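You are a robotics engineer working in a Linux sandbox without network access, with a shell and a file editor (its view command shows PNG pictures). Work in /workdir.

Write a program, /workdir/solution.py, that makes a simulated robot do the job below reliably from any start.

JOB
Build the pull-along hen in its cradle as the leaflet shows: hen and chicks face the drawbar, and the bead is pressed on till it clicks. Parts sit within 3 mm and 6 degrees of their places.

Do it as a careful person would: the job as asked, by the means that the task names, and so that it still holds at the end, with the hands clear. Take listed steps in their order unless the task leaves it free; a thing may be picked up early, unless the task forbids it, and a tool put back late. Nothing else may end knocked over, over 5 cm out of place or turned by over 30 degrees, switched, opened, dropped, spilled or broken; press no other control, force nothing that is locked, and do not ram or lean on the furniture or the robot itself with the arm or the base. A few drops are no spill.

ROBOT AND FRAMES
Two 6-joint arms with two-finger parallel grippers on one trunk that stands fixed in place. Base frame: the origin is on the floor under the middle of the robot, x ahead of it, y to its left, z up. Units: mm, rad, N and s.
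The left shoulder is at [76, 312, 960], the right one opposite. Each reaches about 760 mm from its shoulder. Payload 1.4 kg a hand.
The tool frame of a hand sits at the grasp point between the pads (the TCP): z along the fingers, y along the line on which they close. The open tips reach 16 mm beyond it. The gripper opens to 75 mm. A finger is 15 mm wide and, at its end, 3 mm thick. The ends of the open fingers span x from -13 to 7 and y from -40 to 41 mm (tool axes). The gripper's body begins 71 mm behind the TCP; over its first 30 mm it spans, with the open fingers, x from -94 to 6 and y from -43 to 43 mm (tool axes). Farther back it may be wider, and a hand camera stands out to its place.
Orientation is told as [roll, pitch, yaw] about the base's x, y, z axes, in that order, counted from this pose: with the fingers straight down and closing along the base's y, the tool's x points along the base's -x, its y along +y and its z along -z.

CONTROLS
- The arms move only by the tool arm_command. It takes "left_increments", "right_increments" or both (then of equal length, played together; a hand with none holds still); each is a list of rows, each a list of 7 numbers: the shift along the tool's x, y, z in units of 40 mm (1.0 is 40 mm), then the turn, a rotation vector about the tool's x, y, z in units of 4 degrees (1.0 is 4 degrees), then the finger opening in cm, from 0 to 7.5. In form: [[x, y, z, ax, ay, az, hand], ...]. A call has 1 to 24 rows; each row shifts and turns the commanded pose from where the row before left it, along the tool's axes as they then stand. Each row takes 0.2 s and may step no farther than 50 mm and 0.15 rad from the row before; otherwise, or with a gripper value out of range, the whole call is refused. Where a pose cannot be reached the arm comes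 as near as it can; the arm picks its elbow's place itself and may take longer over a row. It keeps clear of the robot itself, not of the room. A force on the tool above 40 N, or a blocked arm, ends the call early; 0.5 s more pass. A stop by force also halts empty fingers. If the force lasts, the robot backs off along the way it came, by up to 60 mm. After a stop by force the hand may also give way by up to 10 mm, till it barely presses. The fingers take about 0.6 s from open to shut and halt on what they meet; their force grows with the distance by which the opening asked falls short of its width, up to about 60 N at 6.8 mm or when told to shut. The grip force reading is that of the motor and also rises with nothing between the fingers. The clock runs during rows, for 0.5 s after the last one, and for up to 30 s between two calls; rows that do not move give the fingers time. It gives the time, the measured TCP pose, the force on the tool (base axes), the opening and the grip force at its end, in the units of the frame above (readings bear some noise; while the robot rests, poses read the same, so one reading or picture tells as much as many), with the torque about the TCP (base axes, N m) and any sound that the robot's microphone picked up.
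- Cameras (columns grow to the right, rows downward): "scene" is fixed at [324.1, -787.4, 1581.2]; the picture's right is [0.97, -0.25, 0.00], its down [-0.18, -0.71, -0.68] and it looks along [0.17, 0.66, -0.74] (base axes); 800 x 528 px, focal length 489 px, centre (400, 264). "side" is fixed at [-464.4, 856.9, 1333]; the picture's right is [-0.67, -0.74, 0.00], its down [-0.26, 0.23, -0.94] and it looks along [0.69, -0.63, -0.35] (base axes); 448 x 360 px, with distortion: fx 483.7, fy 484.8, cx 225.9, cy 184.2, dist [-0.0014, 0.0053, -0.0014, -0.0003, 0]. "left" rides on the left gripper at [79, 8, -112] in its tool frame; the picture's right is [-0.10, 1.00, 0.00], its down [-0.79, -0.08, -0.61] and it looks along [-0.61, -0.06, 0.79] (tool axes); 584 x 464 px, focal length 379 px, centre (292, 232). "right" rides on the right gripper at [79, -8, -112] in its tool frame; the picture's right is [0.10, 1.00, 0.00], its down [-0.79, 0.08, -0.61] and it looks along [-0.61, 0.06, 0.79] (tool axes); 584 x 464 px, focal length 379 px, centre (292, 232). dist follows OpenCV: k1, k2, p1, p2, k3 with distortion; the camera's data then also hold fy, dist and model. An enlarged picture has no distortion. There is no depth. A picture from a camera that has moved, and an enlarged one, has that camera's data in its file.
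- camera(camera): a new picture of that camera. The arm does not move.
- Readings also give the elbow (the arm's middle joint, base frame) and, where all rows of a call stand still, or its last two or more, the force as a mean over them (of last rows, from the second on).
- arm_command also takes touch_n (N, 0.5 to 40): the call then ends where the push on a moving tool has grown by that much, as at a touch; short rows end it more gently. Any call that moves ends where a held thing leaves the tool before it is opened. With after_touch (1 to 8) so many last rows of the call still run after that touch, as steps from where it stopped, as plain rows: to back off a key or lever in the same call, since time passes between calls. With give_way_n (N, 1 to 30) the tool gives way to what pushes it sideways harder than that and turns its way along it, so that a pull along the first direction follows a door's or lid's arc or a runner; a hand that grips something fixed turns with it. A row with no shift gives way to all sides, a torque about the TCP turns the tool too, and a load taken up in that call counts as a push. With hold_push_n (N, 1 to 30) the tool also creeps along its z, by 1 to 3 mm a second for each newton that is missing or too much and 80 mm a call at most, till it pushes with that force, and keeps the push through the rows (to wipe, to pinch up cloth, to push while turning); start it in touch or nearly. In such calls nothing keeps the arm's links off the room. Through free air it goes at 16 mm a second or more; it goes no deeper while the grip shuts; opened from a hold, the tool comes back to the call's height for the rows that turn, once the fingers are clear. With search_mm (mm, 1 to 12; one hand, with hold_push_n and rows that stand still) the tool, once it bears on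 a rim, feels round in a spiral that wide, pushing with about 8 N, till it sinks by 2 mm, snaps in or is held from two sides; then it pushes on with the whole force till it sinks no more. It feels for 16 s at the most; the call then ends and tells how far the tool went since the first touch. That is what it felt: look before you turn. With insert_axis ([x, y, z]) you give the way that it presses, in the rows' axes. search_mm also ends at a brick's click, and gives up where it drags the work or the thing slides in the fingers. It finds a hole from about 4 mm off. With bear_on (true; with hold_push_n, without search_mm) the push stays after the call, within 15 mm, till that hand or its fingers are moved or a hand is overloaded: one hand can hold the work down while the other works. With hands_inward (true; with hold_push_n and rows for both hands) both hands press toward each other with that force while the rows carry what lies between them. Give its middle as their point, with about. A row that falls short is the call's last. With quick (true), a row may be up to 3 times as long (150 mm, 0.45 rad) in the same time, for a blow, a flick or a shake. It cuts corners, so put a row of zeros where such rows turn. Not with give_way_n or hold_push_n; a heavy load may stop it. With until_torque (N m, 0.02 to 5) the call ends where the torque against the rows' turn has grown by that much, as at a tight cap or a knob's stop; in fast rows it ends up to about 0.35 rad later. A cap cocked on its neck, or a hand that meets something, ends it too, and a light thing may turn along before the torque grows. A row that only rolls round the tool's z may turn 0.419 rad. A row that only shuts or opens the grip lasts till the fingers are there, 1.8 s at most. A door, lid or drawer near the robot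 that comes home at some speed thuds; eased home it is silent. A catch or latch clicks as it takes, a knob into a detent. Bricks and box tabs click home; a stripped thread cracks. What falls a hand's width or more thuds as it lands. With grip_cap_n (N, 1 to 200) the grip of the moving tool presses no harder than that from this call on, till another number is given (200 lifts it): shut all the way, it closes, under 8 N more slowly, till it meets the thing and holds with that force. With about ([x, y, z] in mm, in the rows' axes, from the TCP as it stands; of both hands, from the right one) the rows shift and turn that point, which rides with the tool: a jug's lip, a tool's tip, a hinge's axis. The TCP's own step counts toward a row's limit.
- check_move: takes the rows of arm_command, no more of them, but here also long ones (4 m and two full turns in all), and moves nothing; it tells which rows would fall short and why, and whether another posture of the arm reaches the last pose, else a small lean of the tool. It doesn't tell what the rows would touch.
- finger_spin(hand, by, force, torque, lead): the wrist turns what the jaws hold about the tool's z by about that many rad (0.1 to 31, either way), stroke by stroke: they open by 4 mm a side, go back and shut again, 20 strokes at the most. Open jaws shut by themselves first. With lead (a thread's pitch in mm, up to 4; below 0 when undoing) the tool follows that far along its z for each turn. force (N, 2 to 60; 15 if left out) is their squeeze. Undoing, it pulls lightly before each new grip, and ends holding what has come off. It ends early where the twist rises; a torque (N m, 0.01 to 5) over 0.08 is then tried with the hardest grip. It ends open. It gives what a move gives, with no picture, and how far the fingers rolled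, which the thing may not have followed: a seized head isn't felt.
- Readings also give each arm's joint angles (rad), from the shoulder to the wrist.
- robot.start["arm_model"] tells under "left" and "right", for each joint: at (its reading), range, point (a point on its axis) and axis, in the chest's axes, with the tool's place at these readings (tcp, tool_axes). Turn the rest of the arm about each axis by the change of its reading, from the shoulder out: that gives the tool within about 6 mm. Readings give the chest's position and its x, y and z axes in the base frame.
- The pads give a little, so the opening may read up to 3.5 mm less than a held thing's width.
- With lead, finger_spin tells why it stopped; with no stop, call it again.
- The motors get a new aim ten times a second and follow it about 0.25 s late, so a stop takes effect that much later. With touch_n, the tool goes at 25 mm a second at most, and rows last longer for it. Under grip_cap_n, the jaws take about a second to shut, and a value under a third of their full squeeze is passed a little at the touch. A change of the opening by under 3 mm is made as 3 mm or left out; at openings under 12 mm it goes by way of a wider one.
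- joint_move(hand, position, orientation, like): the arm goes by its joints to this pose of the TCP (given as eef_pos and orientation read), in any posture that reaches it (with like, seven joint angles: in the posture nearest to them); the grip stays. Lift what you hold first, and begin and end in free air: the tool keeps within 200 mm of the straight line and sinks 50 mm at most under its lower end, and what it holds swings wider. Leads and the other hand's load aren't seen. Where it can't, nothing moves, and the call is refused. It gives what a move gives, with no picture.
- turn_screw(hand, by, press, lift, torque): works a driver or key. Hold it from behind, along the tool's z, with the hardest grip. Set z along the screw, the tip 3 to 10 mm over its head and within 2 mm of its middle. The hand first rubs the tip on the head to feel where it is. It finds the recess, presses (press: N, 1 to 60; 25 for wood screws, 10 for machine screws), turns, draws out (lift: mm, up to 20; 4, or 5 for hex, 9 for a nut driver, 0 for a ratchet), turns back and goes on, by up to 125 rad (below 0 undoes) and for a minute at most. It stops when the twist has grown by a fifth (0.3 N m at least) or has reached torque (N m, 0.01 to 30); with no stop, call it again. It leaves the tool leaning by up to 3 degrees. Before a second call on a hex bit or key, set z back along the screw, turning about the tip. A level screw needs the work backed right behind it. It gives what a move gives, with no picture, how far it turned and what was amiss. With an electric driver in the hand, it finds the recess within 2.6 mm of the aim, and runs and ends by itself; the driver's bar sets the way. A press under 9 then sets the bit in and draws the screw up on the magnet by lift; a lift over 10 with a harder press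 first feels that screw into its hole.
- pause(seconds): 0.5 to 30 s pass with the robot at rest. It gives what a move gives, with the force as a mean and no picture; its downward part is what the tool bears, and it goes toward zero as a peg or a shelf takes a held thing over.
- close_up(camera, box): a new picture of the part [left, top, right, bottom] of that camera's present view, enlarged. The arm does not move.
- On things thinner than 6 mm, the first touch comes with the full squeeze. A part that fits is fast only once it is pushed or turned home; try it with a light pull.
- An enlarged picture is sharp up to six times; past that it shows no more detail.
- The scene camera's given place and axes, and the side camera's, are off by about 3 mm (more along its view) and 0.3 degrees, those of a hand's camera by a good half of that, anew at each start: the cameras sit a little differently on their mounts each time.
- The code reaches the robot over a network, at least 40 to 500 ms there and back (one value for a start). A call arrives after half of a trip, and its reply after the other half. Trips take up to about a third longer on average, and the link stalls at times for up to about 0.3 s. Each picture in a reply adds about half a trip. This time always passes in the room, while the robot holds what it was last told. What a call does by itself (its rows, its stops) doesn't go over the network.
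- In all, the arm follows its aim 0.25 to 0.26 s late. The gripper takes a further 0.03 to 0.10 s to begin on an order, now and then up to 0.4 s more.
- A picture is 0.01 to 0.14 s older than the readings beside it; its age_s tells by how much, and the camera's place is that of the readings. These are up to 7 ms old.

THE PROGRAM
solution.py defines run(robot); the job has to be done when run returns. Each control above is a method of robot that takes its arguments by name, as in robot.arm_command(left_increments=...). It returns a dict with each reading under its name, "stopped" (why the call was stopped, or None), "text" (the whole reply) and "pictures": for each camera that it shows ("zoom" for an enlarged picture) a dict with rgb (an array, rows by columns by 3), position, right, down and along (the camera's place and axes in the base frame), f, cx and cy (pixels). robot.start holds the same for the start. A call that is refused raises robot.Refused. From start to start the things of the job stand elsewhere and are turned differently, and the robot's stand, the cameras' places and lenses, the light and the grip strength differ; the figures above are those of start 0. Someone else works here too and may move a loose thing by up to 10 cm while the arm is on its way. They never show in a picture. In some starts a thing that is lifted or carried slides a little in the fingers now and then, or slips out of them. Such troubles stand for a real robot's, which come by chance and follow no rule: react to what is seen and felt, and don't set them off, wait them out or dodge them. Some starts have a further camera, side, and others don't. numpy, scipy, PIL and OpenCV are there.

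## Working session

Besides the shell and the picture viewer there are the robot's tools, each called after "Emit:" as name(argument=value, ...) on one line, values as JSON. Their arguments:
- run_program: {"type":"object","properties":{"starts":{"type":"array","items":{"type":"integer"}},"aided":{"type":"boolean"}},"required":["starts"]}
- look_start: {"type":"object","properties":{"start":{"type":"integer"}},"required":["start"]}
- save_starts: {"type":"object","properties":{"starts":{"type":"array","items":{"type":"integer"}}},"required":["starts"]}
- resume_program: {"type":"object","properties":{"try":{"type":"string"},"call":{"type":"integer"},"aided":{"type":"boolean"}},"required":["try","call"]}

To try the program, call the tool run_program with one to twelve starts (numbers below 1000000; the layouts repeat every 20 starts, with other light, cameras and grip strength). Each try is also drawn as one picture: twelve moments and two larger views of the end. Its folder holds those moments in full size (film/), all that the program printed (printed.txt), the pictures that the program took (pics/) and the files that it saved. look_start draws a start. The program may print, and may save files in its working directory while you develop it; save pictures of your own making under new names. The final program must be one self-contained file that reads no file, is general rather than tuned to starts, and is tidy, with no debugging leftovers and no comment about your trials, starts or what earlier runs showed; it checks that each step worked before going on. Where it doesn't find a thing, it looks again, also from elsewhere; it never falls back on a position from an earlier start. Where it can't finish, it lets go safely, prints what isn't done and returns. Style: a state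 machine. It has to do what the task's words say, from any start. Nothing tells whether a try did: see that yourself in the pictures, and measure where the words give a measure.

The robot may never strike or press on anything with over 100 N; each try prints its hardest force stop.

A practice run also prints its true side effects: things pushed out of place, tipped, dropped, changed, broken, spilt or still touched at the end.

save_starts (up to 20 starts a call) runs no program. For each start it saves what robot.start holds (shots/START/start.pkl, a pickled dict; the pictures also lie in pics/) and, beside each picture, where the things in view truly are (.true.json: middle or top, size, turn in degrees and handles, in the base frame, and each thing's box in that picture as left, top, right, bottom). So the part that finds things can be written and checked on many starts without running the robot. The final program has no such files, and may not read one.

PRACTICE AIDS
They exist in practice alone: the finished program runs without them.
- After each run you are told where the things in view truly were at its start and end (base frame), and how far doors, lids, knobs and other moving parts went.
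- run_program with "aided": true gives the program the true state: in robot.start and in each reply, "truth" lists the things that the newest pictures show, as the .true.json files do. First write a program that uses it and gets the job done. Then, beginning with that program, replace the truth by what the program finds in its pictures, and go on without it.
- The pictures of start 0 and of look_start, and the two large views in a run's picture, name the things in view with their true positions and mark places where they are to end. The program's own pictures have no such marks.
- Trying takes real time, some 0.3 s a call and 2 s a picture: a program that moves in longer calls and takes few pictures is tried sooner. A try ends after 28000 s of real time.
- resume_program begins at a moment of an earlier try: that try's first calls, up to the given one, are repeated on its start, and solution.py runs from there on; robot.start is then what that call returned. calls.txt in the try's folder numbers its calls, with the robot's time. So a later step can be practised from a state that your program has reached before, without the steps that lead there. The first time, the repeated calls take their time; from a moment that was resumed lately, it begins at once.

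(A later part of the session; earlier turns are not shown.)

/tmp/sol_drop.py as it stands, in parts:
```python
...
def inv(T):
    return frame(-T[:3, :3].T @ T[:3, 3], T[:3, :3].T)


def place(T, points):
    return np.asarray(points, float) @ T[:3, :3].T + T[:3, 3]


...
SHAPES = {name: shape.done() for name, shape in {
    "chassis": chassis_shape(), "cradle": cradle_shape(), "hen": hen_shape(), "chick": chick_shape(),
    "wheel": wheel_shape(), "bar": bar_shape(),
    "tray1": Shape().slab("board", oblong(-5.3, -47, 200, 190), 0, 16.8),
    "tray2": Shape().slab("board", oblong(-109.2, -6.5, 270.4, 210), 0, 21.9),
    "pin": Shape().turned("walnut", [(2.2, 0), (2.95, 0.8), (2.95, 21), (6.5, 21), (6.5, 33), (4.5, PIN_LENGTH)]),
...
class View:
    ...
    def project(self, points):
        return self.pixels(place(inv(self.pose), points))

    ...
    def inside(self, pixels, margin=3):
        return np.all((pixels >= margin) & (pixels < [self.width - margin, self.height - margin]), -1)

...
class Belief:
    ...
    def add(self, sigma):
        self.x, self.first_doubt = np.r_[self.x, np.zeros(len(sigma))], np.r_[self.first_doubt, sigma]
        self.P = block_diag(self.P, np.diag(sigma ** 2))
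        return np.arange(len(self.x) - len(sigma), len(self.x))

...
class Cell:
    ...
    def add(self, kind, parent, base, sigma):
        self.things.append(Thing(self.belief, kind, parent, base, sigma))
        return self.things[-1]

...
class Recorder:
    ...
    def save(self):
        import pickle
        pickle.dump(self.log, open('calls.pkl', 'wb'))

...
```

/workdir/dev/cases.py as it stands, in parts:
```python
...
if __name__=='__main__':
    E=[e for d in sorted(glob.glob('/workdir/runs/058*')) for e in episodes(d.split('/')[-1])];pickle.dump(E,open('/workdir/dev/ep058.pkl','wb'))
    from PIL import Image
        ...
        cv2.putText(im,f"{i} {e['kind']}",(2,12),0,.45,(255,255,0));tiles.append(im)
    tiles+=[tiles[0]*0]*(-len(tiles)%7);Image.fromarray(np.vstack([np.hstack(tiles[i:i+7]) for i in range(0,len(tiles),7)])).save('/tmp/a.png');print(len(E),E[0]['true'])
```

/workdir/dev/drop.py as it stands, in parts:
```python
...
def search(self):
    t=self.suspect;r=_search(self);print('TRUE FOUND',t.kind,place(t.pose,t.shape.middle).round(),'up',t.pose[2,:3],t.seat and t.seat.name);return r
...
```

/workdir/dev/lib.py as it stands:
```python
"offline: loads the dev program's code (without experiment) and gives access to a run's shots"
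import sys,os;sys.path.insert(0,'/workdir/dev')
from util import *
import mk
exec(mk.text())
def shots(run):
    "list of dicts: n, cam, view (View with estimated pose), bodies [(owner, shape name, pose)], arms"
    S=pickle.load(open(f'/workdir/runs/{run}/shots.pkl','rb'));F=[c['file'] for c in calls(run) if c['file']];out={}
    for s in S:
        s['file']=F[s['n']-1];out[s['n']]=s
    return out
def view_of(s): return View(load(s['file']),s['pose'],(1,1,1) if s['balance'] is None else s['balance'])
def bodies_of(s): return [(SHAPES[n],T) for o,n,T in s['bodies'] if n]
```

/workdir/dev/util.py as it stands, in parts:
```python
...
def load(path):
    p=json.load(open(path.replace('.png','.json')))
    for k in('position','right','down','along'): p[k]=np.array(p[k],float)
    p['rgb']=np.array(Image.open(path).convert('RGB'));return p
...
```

```bash
cd /workdir && for d in runs/0[1-4][0-9]* runs/05[0-6]*; do [ -f $d/log.txt ] && awk -v d=$d '/^==/{s=$0} /^[A-Z_]*: .*left the tool/{print d, s}' $d/log.txt | head -3; done | cut -c1-220 | head -30; python3 - <<'E'
import glob,re
n=0;starts=set()
for f in sorted(glob.glob('/workdir/runs/0[0-4][0-9]*/log.txt')+glob.glob('/workdir/runs/05[0-6]*/log.txt')):
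    t=open(f).read()
    if 'CHECKPOINT' in t and re.search(r'CHECKPOINT \d+ (end|third chick)',t): n+=1;starts.add(int(re.search(r'start(\d+)',f)[1]))
print(n,len(starts),sorted(starts))
E
sed -n 1,175p src/j_route.py
```

```text
runs/028_start3 == reach [left wing] call 651 pic 23 cpu 32
runs/036_start11 == grasp [hen] call 603 pic 184 cpu 135
runs/036_start11 == grasp [hen] call 617 pic 187 cpu 136
runs/040_start24 == approach [blue feather] call 831 pic 42 cpu 63
runs/043_start15 == approach [hen] call 619 pic 200 cpu 148
runs/044_start15 == approach [hen] call 619 pic 3 cpu 5
runs/056_start20 == approach [rear right wheel] call 31 pic 15 cpu 22
runs/056_start20 == reach [teal feather] call 846 pic 268 cpu 259
runs/056_start34 == approach [hen] call 629 pic 202 cpu 143
28 28 [1, 2, 3, 7, 9, 11, 12, 13, 14, 17, 18, 19, 20, 22, 23, 24, 26, 27, 28, 29, 30, 31, 32, 35, 38, 39, 50, 76]


# ---------------------------------------------------------------- the kit

PERCHES = {"wheel": 12.0, "pin": 15.0, "wing": 8.0}
SHORTS = {"pin": (0, 4, 6, 8), "wing": (0, 3, 6, 8)}


class Seat:
    """A place for a part on its host. The part leaves it along out, after depth mm.

    Where working at it would roll the chassis, hold tells on which side to press the chassis down.
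    """

    def __init__(self, name, kind, host, at, out, depth, hold=0):
        self.name, self.kind, self.host, self.local = name, kind, host, frame(at)
        self.local_out, self.depth, self.hold = out, depth, hold
        self.shorts = SHORTS.get(kind, (0,))
        self.whole, self.part, self.done = self, None, False

    @cached_property
    def perch(self):
        """The outer end of the seat, where a part can wait for a better grip or the other hand."""
        short = PERCHES[self.kind]
        perch = Seat(self.name, self.kind, self.host, self.local[:3, 3] + short * self.local_out,
                     self.local_out, self.depth - short, self.hold)
        perch.shorts, perch.whole = (0,), self
        return perch

    @property
    def pose(self):
        return self.host.pose @ self.local

    @property
    def middle(self):
        return place(self.pose, SHAPES[self.kind].middle)

    @property
    def out(self):
        return self.host.pose[:3, :3] @ self.local_out

    def receive(self, part, play, short=0.0):
        part.put(self.host, shifted(self.local, short * self.local_out), play)
        part.seat, self.part = self, part

    def way_from(self, poses):
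        """The shift that takes a part from some pose in this seat to just outside it."""
        short = (poses[..., :3, 3] - self.pose[:3, 3]) @ self.out
        return np.multiply.outer(np.maximum(self.depth - short, 0) + HOVER, self.out)

    def variants(self, leaning):
        """Poses in which a part may be let go here, and their costs."""
        leans = [(np.eye(3), 0.0)]
        if leaning:
            leans += [(turn(side * axis, 2.5), 2.5) for axis in np.eye(3) for side in (1, -1)]
        found = [(shifted(self.pose @ frame(R=lean), self.out * short) @ likeness, 2 * np.sqrt(short) + cost)
                 for short in self.shorts for lean, cost in leans for likeness in likenesses(self.kind)]
        return map(np.array, zip(*found))

    def entered(self, pose):
        short, aside, _ = self.misfit(pose)
        return short < self.depth - 2.2 and aside < 2.5

    def misfit(self, pose):
        """How far a part at some pose is short of this seat and beside it (mm), and turned (degrees)."""
        relative = inv(self.pose) @ pose
        step = offset(np.eye(4), relative @ inv(nearest_likeness(self.kind, relative)))
        turned = np.cross(step[3:], self.local_out) if self.kind in ROUND else step[3:]
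        return (step[:3] @ self.local_out, np.linalg.norm(np.cross(step[:3], self.local_out)),
                np.linalg.norm(turned) / DEGREE)


def way_out(seat, pose):
    return 20 * Z if seat is None else seat.way_from(pose)


def leaflet(chassis, hen):
    """The seats in the leaflet's order."""
    corners = [(f"{end} {name}", side, y) for end, y in zip(("rear", "front"), AXLES[::-1])
               for name, side in (("right", 1), ("left", -1))]
    return [
        *(Seat(name + " wheel", "wheel", chassis, (41.3 * side, y, AXLE_HEIGHT), side * X, 43.6)
          for name, side, y in corners),
        *(Seat(name + " linchpin", "pin", chassis, (PIN_HOLE * side, y, -23.7), Z, 21, -side)
          for name, side, y in corners),
        Seat("drawbar", "bar", chassis, (0, POST, 0), Z, 20),
        Seat("bead", "bead", chassis, (0, POST, 10.1), Z, 10),
        Seat("hen", "hen", chassis, (0, HEN_SLOT, 0), Z, 16),
        *(Seat(name + " wing", "wing", hen, (15.6 * side, np.mean(PEGS), PEG_HEIGHT), side * X, 14.3, side)
          for name, side in (("right", 1), ("left", -1))),
        *(Seat(kind + " feather", kind, hen, (0, *FEATHER_SOCKETS[kind]), Z, 14.3) for kind in ("blue", "orange", "teal")),
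        Seat("comb", "comb", hen, (0, *COMB_SOCKET), Z, 11),
        *(Seat(name + " chick", "chick", chassis, (0, y, 0), Z, 15.6)
          for name, y in zip(("first", "second", "third"), CHICK_SLOTS)),
    ]


# For each tray: the kind of each part, its place, and how deep it stands in the tray.
TRAY_LAYOUT = {
    "tray1": [("wheel", (x, y, 32.5), 12.5) for x in (0, 70) for y in (0, -94)]
             + [("pin", (-75, y, 6), 11) for y in (25, -23, -71, -119)],
    "tray2": [("hen", (0.8, -6.3, 21.9), 16), ("teal", (-74.1, 77.5, 21.9), 14),
              ("orange", (-74.1, 9.5, 21.9), 14), ("blue", (-74.2, -57.8, 21.9), 14),
              ("comb", (-149.1, 69.2, 21.9), 11)]
             + [("wing", (-149.3, y, 24.4), 16) for y in (4.8, -71.2)]
             + [("chick", (-219.3, y, 21.9), 15.6) for y in (65, -3, -71.1)],
}
CHASSIS_TOP, IN_SLOT = 796.7, spread(0.5, 1.5)


def unpack(cell):
    """Enters the kit's things in the cell, not yet found, and gives the leaflet's seats."""
    cradle = cell.add("cradle", None, frame(CHASSIS_TOP * Z), STILL)
    cell.chassis = cell.add("chassis", cradle, frame(), spread([0.7, 0.7, 0.05], [0.02, 0.02, 0.15]))
    for name, layout in TRAY_LAYOUT.items():
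        tray = cell.add(name, None, frame(TABLE * Z), STILL)
        for kind, at, depth in layout:
            Seat("tray", kind, tray, at, Z, depth).receive(cell.add(kind, tray, frame(), IN_SLOT), IN_SLOT)
    for kind in ("bar", "bead"):
        cell.add(kind, None, frame(TABLE * Z), STILL)
    for thing in cell.things:
        thing.found = thing.handled = thing.parent is not None
    return leaflet(cell.chassis, next(thing for thing in cell.things if thing.kind == "hen"))


# ---------------------------------------------------------------- choosing routes

RELAY_COST, HANDOVER_COST, UNHELD_COST, FAIR_COST = 6.0, 5.0, 6.0, 13.0


@lru_cache(None)
def hand_as_obstacle(gap):
    return Obstacles(hand_bodies(np.eye(4), gap))


def room_between_hands(relative, giver_widths, taker_widths):
    """Clearance while one hand comes in and the other leaves; relative is the taker seen from the giver."""
    room = np.zeros(len(relative))
    for width in np.unique(np.round(giver_widths)):
        chosen = np.round(giver_widths) == width
        tools, shut = relative[chosen], taker_widths[chosen] - 1.5
        holding, leaving = hand_as_obstacle(width - 1.5), hand_as_obstacle(width + LEAVING_PLAY)
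        room[chosen] = least_room(
            [(holding, tools, shut)]
            + [(holding, tools @ frame(-back * Z), shut + 1.5 + TAKING_PLAY) for back in (0, 12, BACK_OFF)]
            + [(leaving, frame(back * Z) @ tools, shut) for back in (0, 12, BACK_OFF)], 1.5)
    return room


class Move:
    """The next thing to do with a part, and the cost of the whole route that it begins.

    The arm takes the part with this grip: where it lies, or from the other hand, which first goes to
    the meeting pose. With no grip, the arm holds the part and leaves it at this pose in the seat.
    With a drag, the part only serves as a handle to move its tray by that much.
    """

    def __init__(self, cost=np.inf, arm=None, grip=None, width=None, meeting=None, seat=None, pose=None, drag=None):
        self.cost, self.arm, self.grip, self.width = cost, arm, grip, width
        self.meeting, self.seat, self.pose, self.drag = meeting, seat, pose, drag


def draw(costs, count):
    """Numbers drawn at random, the cheap ones more often."""
    odds = np.exp((costs.min() - costs) / 2)
    return np.random.default_rng(len(costs)).choice(len(costs), count, p=odds / odds.sum())


def grip_pairs(holds, wanted, kind):
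    """Pairs of grips that leave each other room: the hold's number, the other grip, its width, their cost."""
    turns = likenesses(kind)
    picks = np.c_[draw(holds.costs, 15000), draw(wanted.costs, 15000)[::-1], draw(np.zeros(len(turns)), 15000)]
    hold, want, twin = np.unique(picks, axis=0).T
    grips, cost = turns[twin] @ wanted.frames[want], holds.costs[hold] + wanted.costs[want]
    relative = np.linalg.inv(holds.frames)[hold] @ grips
```

```bash
cd /workdir && sed -n 1,150p src/i_plan.py; cat dev/mk.py dev/sub.py; grep -n "rests(\|grounds(\|lookalikes\|WHOLE_TABLE" src/*.py | grep -v "^src/i_find\|^src/l_search"
```

```text
# ---------------------------------------------------------------- keeping clear

TIP, LEAFLET_FRONT, BULK_ROOM = 16.0, 672.0, 36.0
TRUNK_FRONT, TRUNK_TOP = 160.0, 960.0
CAMERA_AT = np.array([79.0, 0.0, -112.0])


def finger_at(z):
    """The finger's span along the tool's x, and its inner and outer face, at some z."""
    return [np.interp(-z, -FINGER[:, 0], column) for column in FINGER[:, 1:].T]


def fill_hand():
    """Balls that fill a shut hand: middle, radius, and the way each goes as the hand opens."""
    balls, z = [], TIP - 1.3
    while z > -62:
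        back, front, inner, outer = finger_at(z)
        r = (outer - inner) / 2
        for x in np.linspace(back + r, front - 0.8 * r, int((front - back) / (1.3 * r)) + 1):
            balls += [(x, side * (inner + r), z, 1.05 * r, side) for side in (1, -1)]
        z -= 1.2 * r
    balls += [(x, y, -80, 11, 0) for x in np.linspace(-85, -4, 6) for y in np.linspace(-34, 34, 5)]
    balls += [(x, y, -90, 16, 0) for x in (-80, -44, -9) for y in (-29, 0, 29)]
    balls += [(-44, 0, z, 42, 0) for z in (-125, -160, -195)]
    balls += [(80, y, -112, 17, 0) for y in (-8, 8)] + [(x, 0, -112, 12, 0) for x in (15, 35, 55)]
    return np.array(balls)


HAND = fill_hand()
PALM = HAND[:, 4] == 0


def hand_balls(tools, gaps):
    """The hand's balls (x, y, z, radius) for some tool poses and openings."""
    local = HAND[:, :3] + np.multiply.outer(np.asarray(gaps) / 2, np.outer(HAND[:, 4], Y))
    middles = local @ np.swapaxes(tools[..., :3, :3], -1, -2) + tools[..., None, :3, 3]
    return np.concatenate([middles, np.broadcast_to(HAND[:, 3:4], middles.shape[:-1] + (1,))], -1)


def limb_balls(arm, q):
    return np.array([(*(start + (end - start) * (k + 1) / count), radius)
                     for (start, end), (radius, length) in zip(arm.chain.limbs(q), LIMBS.values())
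                     for count in [round(length / 38)] for k in range(count)])


def arm_balls(arm, tool, gap):
    return np.vstack([hand_balls(tool, gap), limb_balls(arm, arm.chain.solve(tool)[0])])


def bulk_balls(arm, tool):
    """An arm without its fingers."""
    return np.vstack([hand_balls(tool, 0.0)[PALM], limb_balls(arm, arm.chain.solve(tool)[0])])


def between_balls(these, those):
    """The least distance between two sets of balls; the first may be a stack of sets."""
    far = np.linalg.norm(these[..., None, :3] - those[:, :3], axis=-1)
    return (far - these[..., None, 3] - those[:, 3]).min((-1, -2))


def room_in_cell(balls, depth):
    """The room above the table and before the leaflet, which leans somewhere beyond that depth."""
    x, y, z, radius = np.moveaxis(balls, -1, 0)
    leaflet = np.maximum(depth + 0.3 * (z - TABLE) - x, np.maximum(y - 110, -320 - y))
    return np.minimum(z - TABLE, leaflet) - radius


def room_at_trunk(balls):
    return (np.maximum(balls[..., 0] - TRUNK_FRONT, balls[..., 2] - TRUNK_TOP) - balls[..., 3]).min(-1)


class Obstacles:
    """Some bodies, each a (shape, pose) pair, in a cell of some depth or by themselves."""

    def __init__(self, bodies, depth=None):
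        self.depth = depth
        self.fine, self.coarse = (
            cKDTree(np.concatenate([place(pose, getattr(shape, grain)) for shape, pose in bodies] + [[0 * Z]]),
                    balanced_tree=False, compact_nodes=False) for grain in ("cloud", "sparse"))

    def clearance(self, balls, most=6.0):
        """The least room around each set of balls."""
        room = np.minimum(room_in_cell(balls, self.depth), most) if self.depth else np.full(balls.shape[:-1], float(most))
        radii = balls.reshape(-1, *balls.shape[-2:])[0, :, 3]
        for tree, low, high in ((self.fine, 0, 4), (self.fine, 4, 8), (self.coarse, 8, 20),
                                (self.coarse, 20, 99)):
            chosen = (radii > low) & (radii <= high)
            if chosen.any():
                far = tree.query(balls[..., chosen, :3], eps=0.05,
                                 distance_upper_bound=radii[chosen].max() + most)[0]
                room[..., chosen] = np.minimum(room[..., chosen], far - radii[chosen])
        return room.min(-1)


# ---------------------------------------------------------------- choosing grips

def slanted(degrees):
    """A direction in the plane of an upright part, from its front round to its top."""
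    return turn(X, degrees) @ Y


# For each kind: a point between the pads, the line on which they close, and a cost.
PINCHES = {
    "wheel": [((0, 0, 0), Y, 0), ((3, 0, 2), Y, 0.5), ((3, 0, 6), Y, 1.2), ((0, 0, 21), X, 1.5)],
    "pin": [((0, 0, 27.7), Y, 0), ((0, 0, 30.7), Y, 0.5)],
    "bar": [((0, y, z), X, 0.02 * abs(y - 19) + 0.4 * (z - 6)) for y in (6, 19, 32) for z in (6, 7.5, 9)],
    "bead": [((0, 0, 10.5), Y, 0)],
    "hen": [((0, y, z), X, 0) for y, z in ((40, 106), (-20, 66), (18, 72), (44, 60), (-46, 62))]
           + [((x, 46.9, 106.7), slanted(-22), 1) for x in (-4, 4)] + [((x, 5, 46.5), Y, 6) for x in (-19, 19)],
    "wing": [((0, y, z), X, 0) for y, z in ((4, 10), (17, 9), (-18, 7), (2, -11), (20, -5), (-14, -5))]
            + [((x, -0.6, 8), slanted(-9), 1.5 + 0.2 * abs(x)) for x in (-2.5, 0, 2.5)]
            + [((x, 6, 1), slanted(105), 1 + 0.2 * abs(x)) for x in (-5.5, -4, -2.5, 0, 2.5, 4, 5.5)]
            + [((x, 7.5, -1), slanted(79.5), 14) for x in (-2.5, 2.5)],
    "teal": [((0, -2, 44), X, 0), ((0, -1, 26), X, 0.3), ((0, -1, 10), X, 0.5), ((0, -2, 39.4), Y, 1),
             ((0, -2, 45), Y, 1.2), ((0, -0.3, 10), Y, 1), ((0, -0.6, 16), Y, 1)],
    "orange": [((0, -12, 44), X, 0), ((0, -4, 26), X, 0.3), ((0, -1, 10), X, 0.5),
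               ((0, -9.5, 37.4), slanted(21), 1), ((0, -11, 43), slanted(10), 1.2), ((0, -12, 45), slanted(21), 1.2),
               ((0, -1.5, 10), slanted(10), 1), ((0, -2.5, 16), slanted(12), 1)],
    "blue": [((0, -19, 32), X, 0), ((0, -7, 19), X, 0.3), ((0, -2, 6), X, 0.5), ((0, -12, 26), slanted(45), 1),
             ((0, -17, 30), slanted(41), 1), ((0, -2.5, 10), slanted(18), 1)],
    "comb": [((0, 0.4, 13), X, 0), ((0, 0.4, 9.5), Y, 1.5)],
    "chick": [((0, 7.5, 36), X, 0), ((0, 0, 15), X, 0), ((0, 0, 15.5), Y, 2), ((0, 1, 30), slanted(10), 3)],
}
# Further pinches, for a part that has fallen.
SPARE_PINCHES = {
    "pin": [((0, 0, 10), Y, 3), ((0, 0, PIN_LENGTH / 2), Z, 6)],
    "bar": [((0, y, 5), Z, 2) for y in (-9, 19, 32)],
    "hen": [((0, 0, -10), Y, 5), ((0, -0.5, 1), Y, 5)],
    "wing": [((0, -5.9, -1.3), slanted(96), 3), ((0, 0, 2.8), slanted(27), 4), ((0, 6.1, -2.3), slanted(48), 4)],
    "teal": [((0, -0.8, 27), slanted(6), 3), ((0, 0, -10), Y, 3)],
    "orange": [((0, -4.3, 25.6), slanted(24), 3), ((0, 0, -10), Y, 3)],
    "blue": [((0, -9.2, 21), slanted(39), 3), ((0, 0, -10), Y, 3)],
    "comb": [((0, 0.4, 6), Z, 2), ((0, 0, -8.5), Y, 3), ((0, 5.8, 2.8), slanted(48), 5), ((0, -5.9, 2.3), slanted(132), 5)],
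    "chick": [((0, 1.1, 9.4), slanted(12), 3), ((0, 0, -10), Y, 3), ((0, -2.4, 15.9), slanted(153), 5)],
}
ROUND = ("wheel", "pin", "bead")
GRIP_DEPTHS = ((5.0, 0.6), (10.0, 0.0))


class Grips:
    """Some ways to hold a part: tool frames in its own frame, their widths and their costs."""

    def __init__(self, frames, widths, costs, origins=None):
        self.frames, self.widths, self.costs = np.array(frames), np.array(widths), np.array(costs)
        self.origins = origins


def pad_contacts(points):
"python3 dev/mk.py exp.py : builds a dev solution.py; --final builds the clean one"
import sys,pickle,os,glob
os.chdir('/workdir')
R=lambda f:open(f).read()
def clean(): return ''.join(map(R,sorted(glob.glob('/workdir/src/[a-z]_*.py'))))
def text(extra=()):
    return clean()+''.join(R('/workdir/'+f) for f in['dev/rec.py','dev/devhooks.py',*extra])+'\nTRAYS='+repr(pickle.load(open('/workdir/dev/trays.pkl','rb')))+'\n'
if __name__=='__main__':
    t=clean() if sys.argv[1:]==['--final'] else text(sys.argv[1:]);compile(t,'solution.py','exec');open('solution.py','w').write(t)
import os;os.chdir('/workdir')
def sub(f,a,b):
    f=f if '/' in f else __import__('glob').glob(f'/workdir/src/{f}*.py')[0]
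    s=open(f).read();assert s.count(a)==1,(f,s.count(a),a);open(f,'w').write(s.replace(a,b))
def between(f,a,b,new):
    "replaces from a up to (not including) b"
    f=f if '/' in f else __import__('glob').glob(f'/workdir/src/{f}*.py')[0]
    s=open(f).read();assert s.count(a)==1,(f,s.count(a),a);i=s.index(a);j=s.index(b,i+1) if b else len(s);open(f,'w').write(s[:i]+new+s[j:])
src/k_travel.py:284:    sane = np.all((ends > WHOLE_TABLE[0] + margin) & (ends < WHOLE_TABLE[1] - [0, margin]), 1)
src/m_job.py:182:                    find(cell, shot, thing, *next(grounds(cell, thing)))
```

```bash
cd /workdir/dev && cat > t50.py <<'E'
from lib import *
from PIL import Image
E=pickle.load(open('ep058.pkl','rb'));tiles=[]
for i in (9,39,45):
    e=E[i];S=shots(e['run']);row=[]
    for n in range(e['b'],e['b']+12):
        s=S[n];b=[T for o,k,T in s['bodies'] if k=='bead']
        if not b: continue
        v=view_of(s);c=place(b[0],SHAPES['bead'].middle);p=v.project(c[None])[0];d=place(inv(v.pose),c)[2]
        if not v.inside(p[None],10)[0]: continue
        k=80/(v.f/d*22);im=cv2.warpAffine((255*(np.clip(v.rgb,0,255)/255)**.8).astype(np.uint8),np.array([[k,0,80-k*p[0]],[0,k,80-k*p[1]]]),(160,160),flags=cv2.INTER_CUBIC)
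        cv2.putText(im,f"{n} {s['cam']}",(2,12),0,.45,(255,255,0));row.append(im)
    tiles.append(np.hstack((row+[row[0]*0]*7)[:7]))
Image.fromarray(np.vstack(tiles)).save('/tmp/a.png')
E
python3 t50.py
```

```text
Traceback (most recent call last):
  File "/workdir/dev/t50.py", line 3, in <module>
    E=pickle.load(open('ep058.pkl','rb'));tiles=[]
                  ~~~~^^^^^^^^^^^^^^^^^^
FileNotFoundError: [Errno 2] No such file or directory: 'ep058.pkl'
```

View /tmp/a.png

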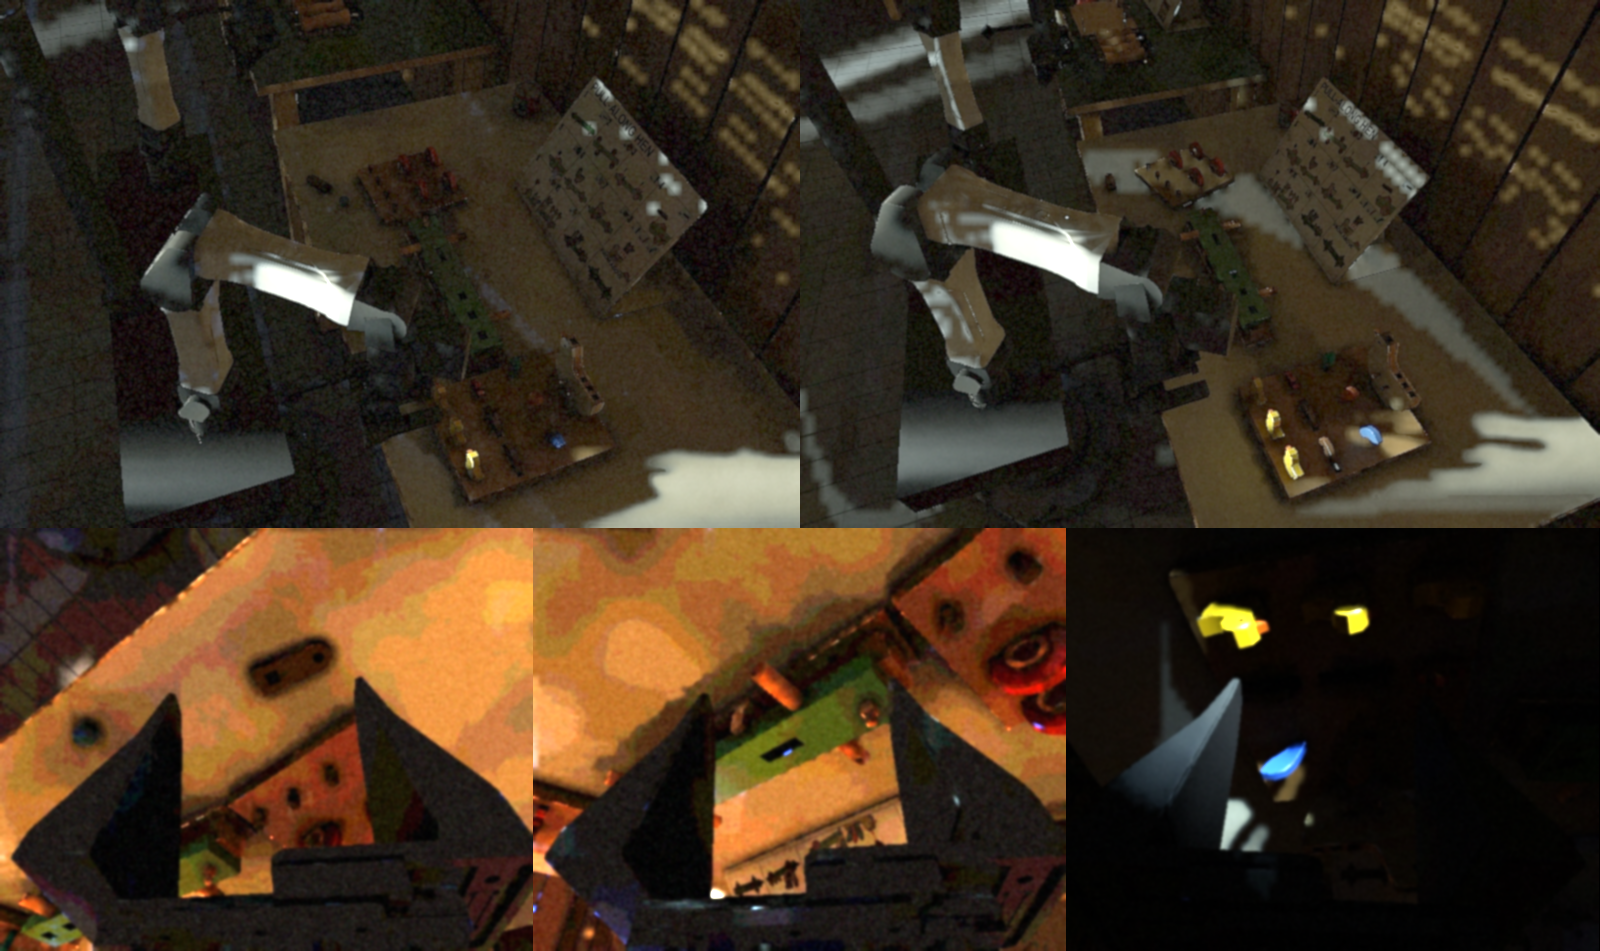

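```bash
cd /workdir/dev && sed -i "s#'ep058.pkl'#'/workdir/dev/ep058.pkl'#" t50.py && rm -f /tmp/a.png && python3 t50.py
```

```text
(no output)
```

View /tmp/a.png

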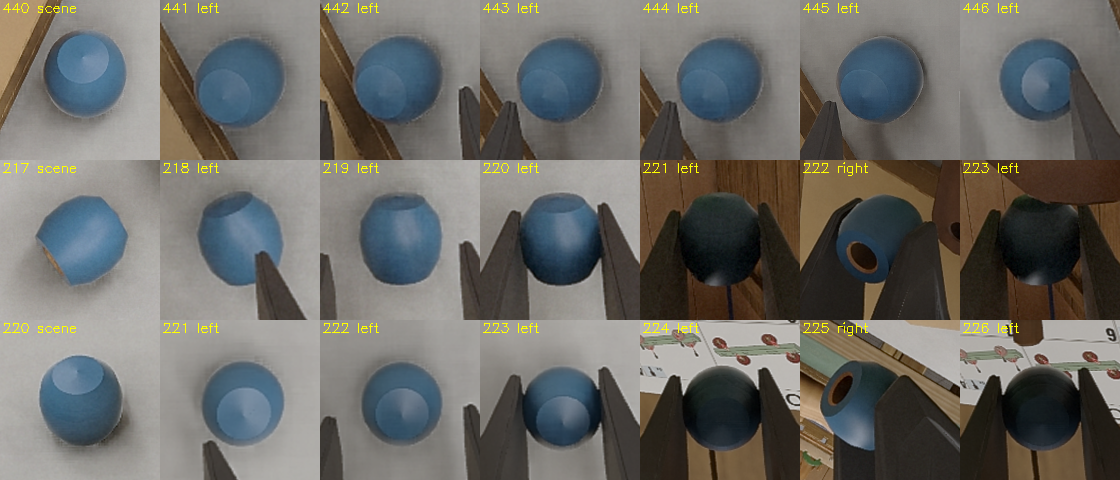

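```bash
cd /workdir && cp -r src /tmp/src_058 && grep -n -A22 "^def likenesses" src/*.py | cut -d- -f3- | head -40; sed -n 1,22p src/a_math.py; grep -n -A22 "^def laying_pose" src/*.py | cut -d- -f3-; cat src/f_belief.py
```

```text
src/i_plan.py:197:def likenesses(kind):
    """The turns that leave a part looking the same."""
    if kind == "wheel":
        return np.array([frame(R=turn(X, a) @ turn(Z, b)) for a in range(0, 360, 12) for b in (0, 180)])
    if kind in ROUND:
        return np.array([frame(R=turn(Z, a)) for a in range(0, 360, 12)])
    if kind == "bar":
        return np.array([frame(), frame(BAR_THICKNESS * Z, turn(Y, 180))])
    return np.eye(4)[None]


def nearest_likeness(kind, pose):
    turns = likenesses(kind)
    return turns[(turns[:, :3, :3] * pose[:3, :3]).sum((1, 2)).argmax()]


BACK_OFF, HOVER = 30.0, 5.0
TAKING_PLAY, LEAVING_PLAY = 10.0, 7.0
LEAST_ROOM = 4.0


def strain(arm, tools, ways=(0, 0, 0)):
    """What it costs an arm to work at some tool poses: more near its mishaps, endless where it cannot."""
import itertools
from collections import Counter
from enum import Enum, auto
from functools import cached_property, lru_cache

import cv2
import numpy as np
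from scipy.linalg import block_diag
from scipy.sparse.csgraph import dijkstra
from scipy.spatial import cKDTree
from scipy.spatial.distance import cdist
from scipy.spatial.transform import Rotation

X, Y, Z = np.eye(3)
DEGREE = np.pi / 180


# ---------------------------------------------------------------- frames

def unit(v):
    v = np.asarray(v, float)
    return v / np.linalg.norm(v, axis=-1, keepdims=True)
src/j_route.py:331:def laying_pose(cell, part):
    """A tool pose that lays the held part on a free place of the table, as flat as may be."""
    arm, random, count = part.holder, np.random.default_rng(0), 6000
    tools = frames(random.uniform([390, -260, 0], [450, 120, 0], (count, 3)),
                   Rotation.random(count, random_state=0).as_matrix())
    hand = hand_balls(tools, np.full(count, arm.gap + PAD_GIVE + TAKING_PLAY))
    heights = (tools @ part.local)[:, 2] @ np.c_[part.shape.sparse, np.ones(len(part.shape.sparse))].T
    tools[:, 2, 3] = TABLE + 1 - np.minimum(heights.min(1), (hand[..., 2] - hand[..., 3]).min(1) - 2)
    cost = strain(arm, tools, 25 * Z) + tools[:, 2, 3] + heights.max(1) / 2 + heights.mean(1) / 2
    obstacles = cell.obstacles([part])
    for k in np.argsort(cost)[:min(200, np.isfinite(cost).sum())]:
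        around = np.r_[place(tools[k] @ part.local, part.shape.middle)[:2], TABLE + 10]
        if (obstacles.coarse.query(around)[0] > part.shape.radius + 25
                and obstacles.clearance(hand_balls(shifted(tools[k], 6 * Z), arm.gap + 2 * TAKING_PLAY)) > 5):
            return tools[k]
    raise Setback(f"there is no room to lay the {part.kind} down")


DRAG_LENGTH = 44.0


def towed(thing, at, shift):
    """How a thing on a flat top moves, in ten steps, while a point of it is drawn along."""


# ---------------------------------------------------------------- estimating

class Belief:
    """One Kalman filter over the errors of the arms, the cameras and the things."""

    def __init__(self):
        self.x, self.P, self.first_doubt = np.zeros(0), np.zeros((0, 0)), np.zeros(0)

    def add(self, sigma):
        self.x, self.first_doubt = np.r_[self.x, np.zeros(len(sigma))], np.r_[self.first_doubt, sigma]
        self.P = block_diag(self.P, np.diag(sigma ** 2))
        return np.arange(len(self.x) - len(sigma), len(self.x))

    def fade(self, index, keep, sigma):
        """Keeps a share of what is known of some errors, and adds new doubt: sigmas or a covariance."""
        keep = np.ones(len(index)) * keep
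        self.x[index] *= keep
        self.P[index] *= keep[:, None]
        self.P[:, index] *= keep
        self.P[np.ix_(index, index)] += np.diag(sigma ** 2) if sigma.ndim == 1 else sigma

    def learn(self, rows, information, pull, floor):
        """Takes in a measurement of rows @ x that is never better than floor."""
        damping = np.linalg.inv(np.eye(len(rows)) + information * floor ** 2)
        information, pull = damping @ information, damping @ pull
        across = self.P @ rows.T
        gain = across @ np.linalg.inv(np.eye(len(rows)) + information @ rows @ across)
        self.x += gain @ pull
        self.P -= gain @ information @ across.T
        self.P = (self.P + self.P.T) / 2


class Node:
    """A frame that rides on another, or on the floor, at a roughly known place."""

    def __init__(self, belief, parent, base, sigma):
        self.belief, self.parent, self.base = belief, parent, base
        self.index = belief.add(sigma)

    @property
    def local(self):
        return nudged(self.base, self.belief.x[self.index])

    @property
    def pose(self):
        return self.local if self.parent is None else self.parent.pose @ self.local

    def rows(self):
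        """How the frame's twist follows the errors."""
        rows = np.zeros((6, len(self.belief.x))) if self.parent is None else self.parent.rows()
        rows[:, self.index] += twists(self.pose)
        return rows


def relative_rows(node, other, at):
    """How a frame on one node moves against another node with the errors, along its own axes."""
    return twists(inv(at)) @ (node.rows() - (0 if other is None else other.rows()))


def doubt_between(node, other, at):
    rows = relative_rows(node, other, at)
    return rows @ node.belief.P @ rows.T
```

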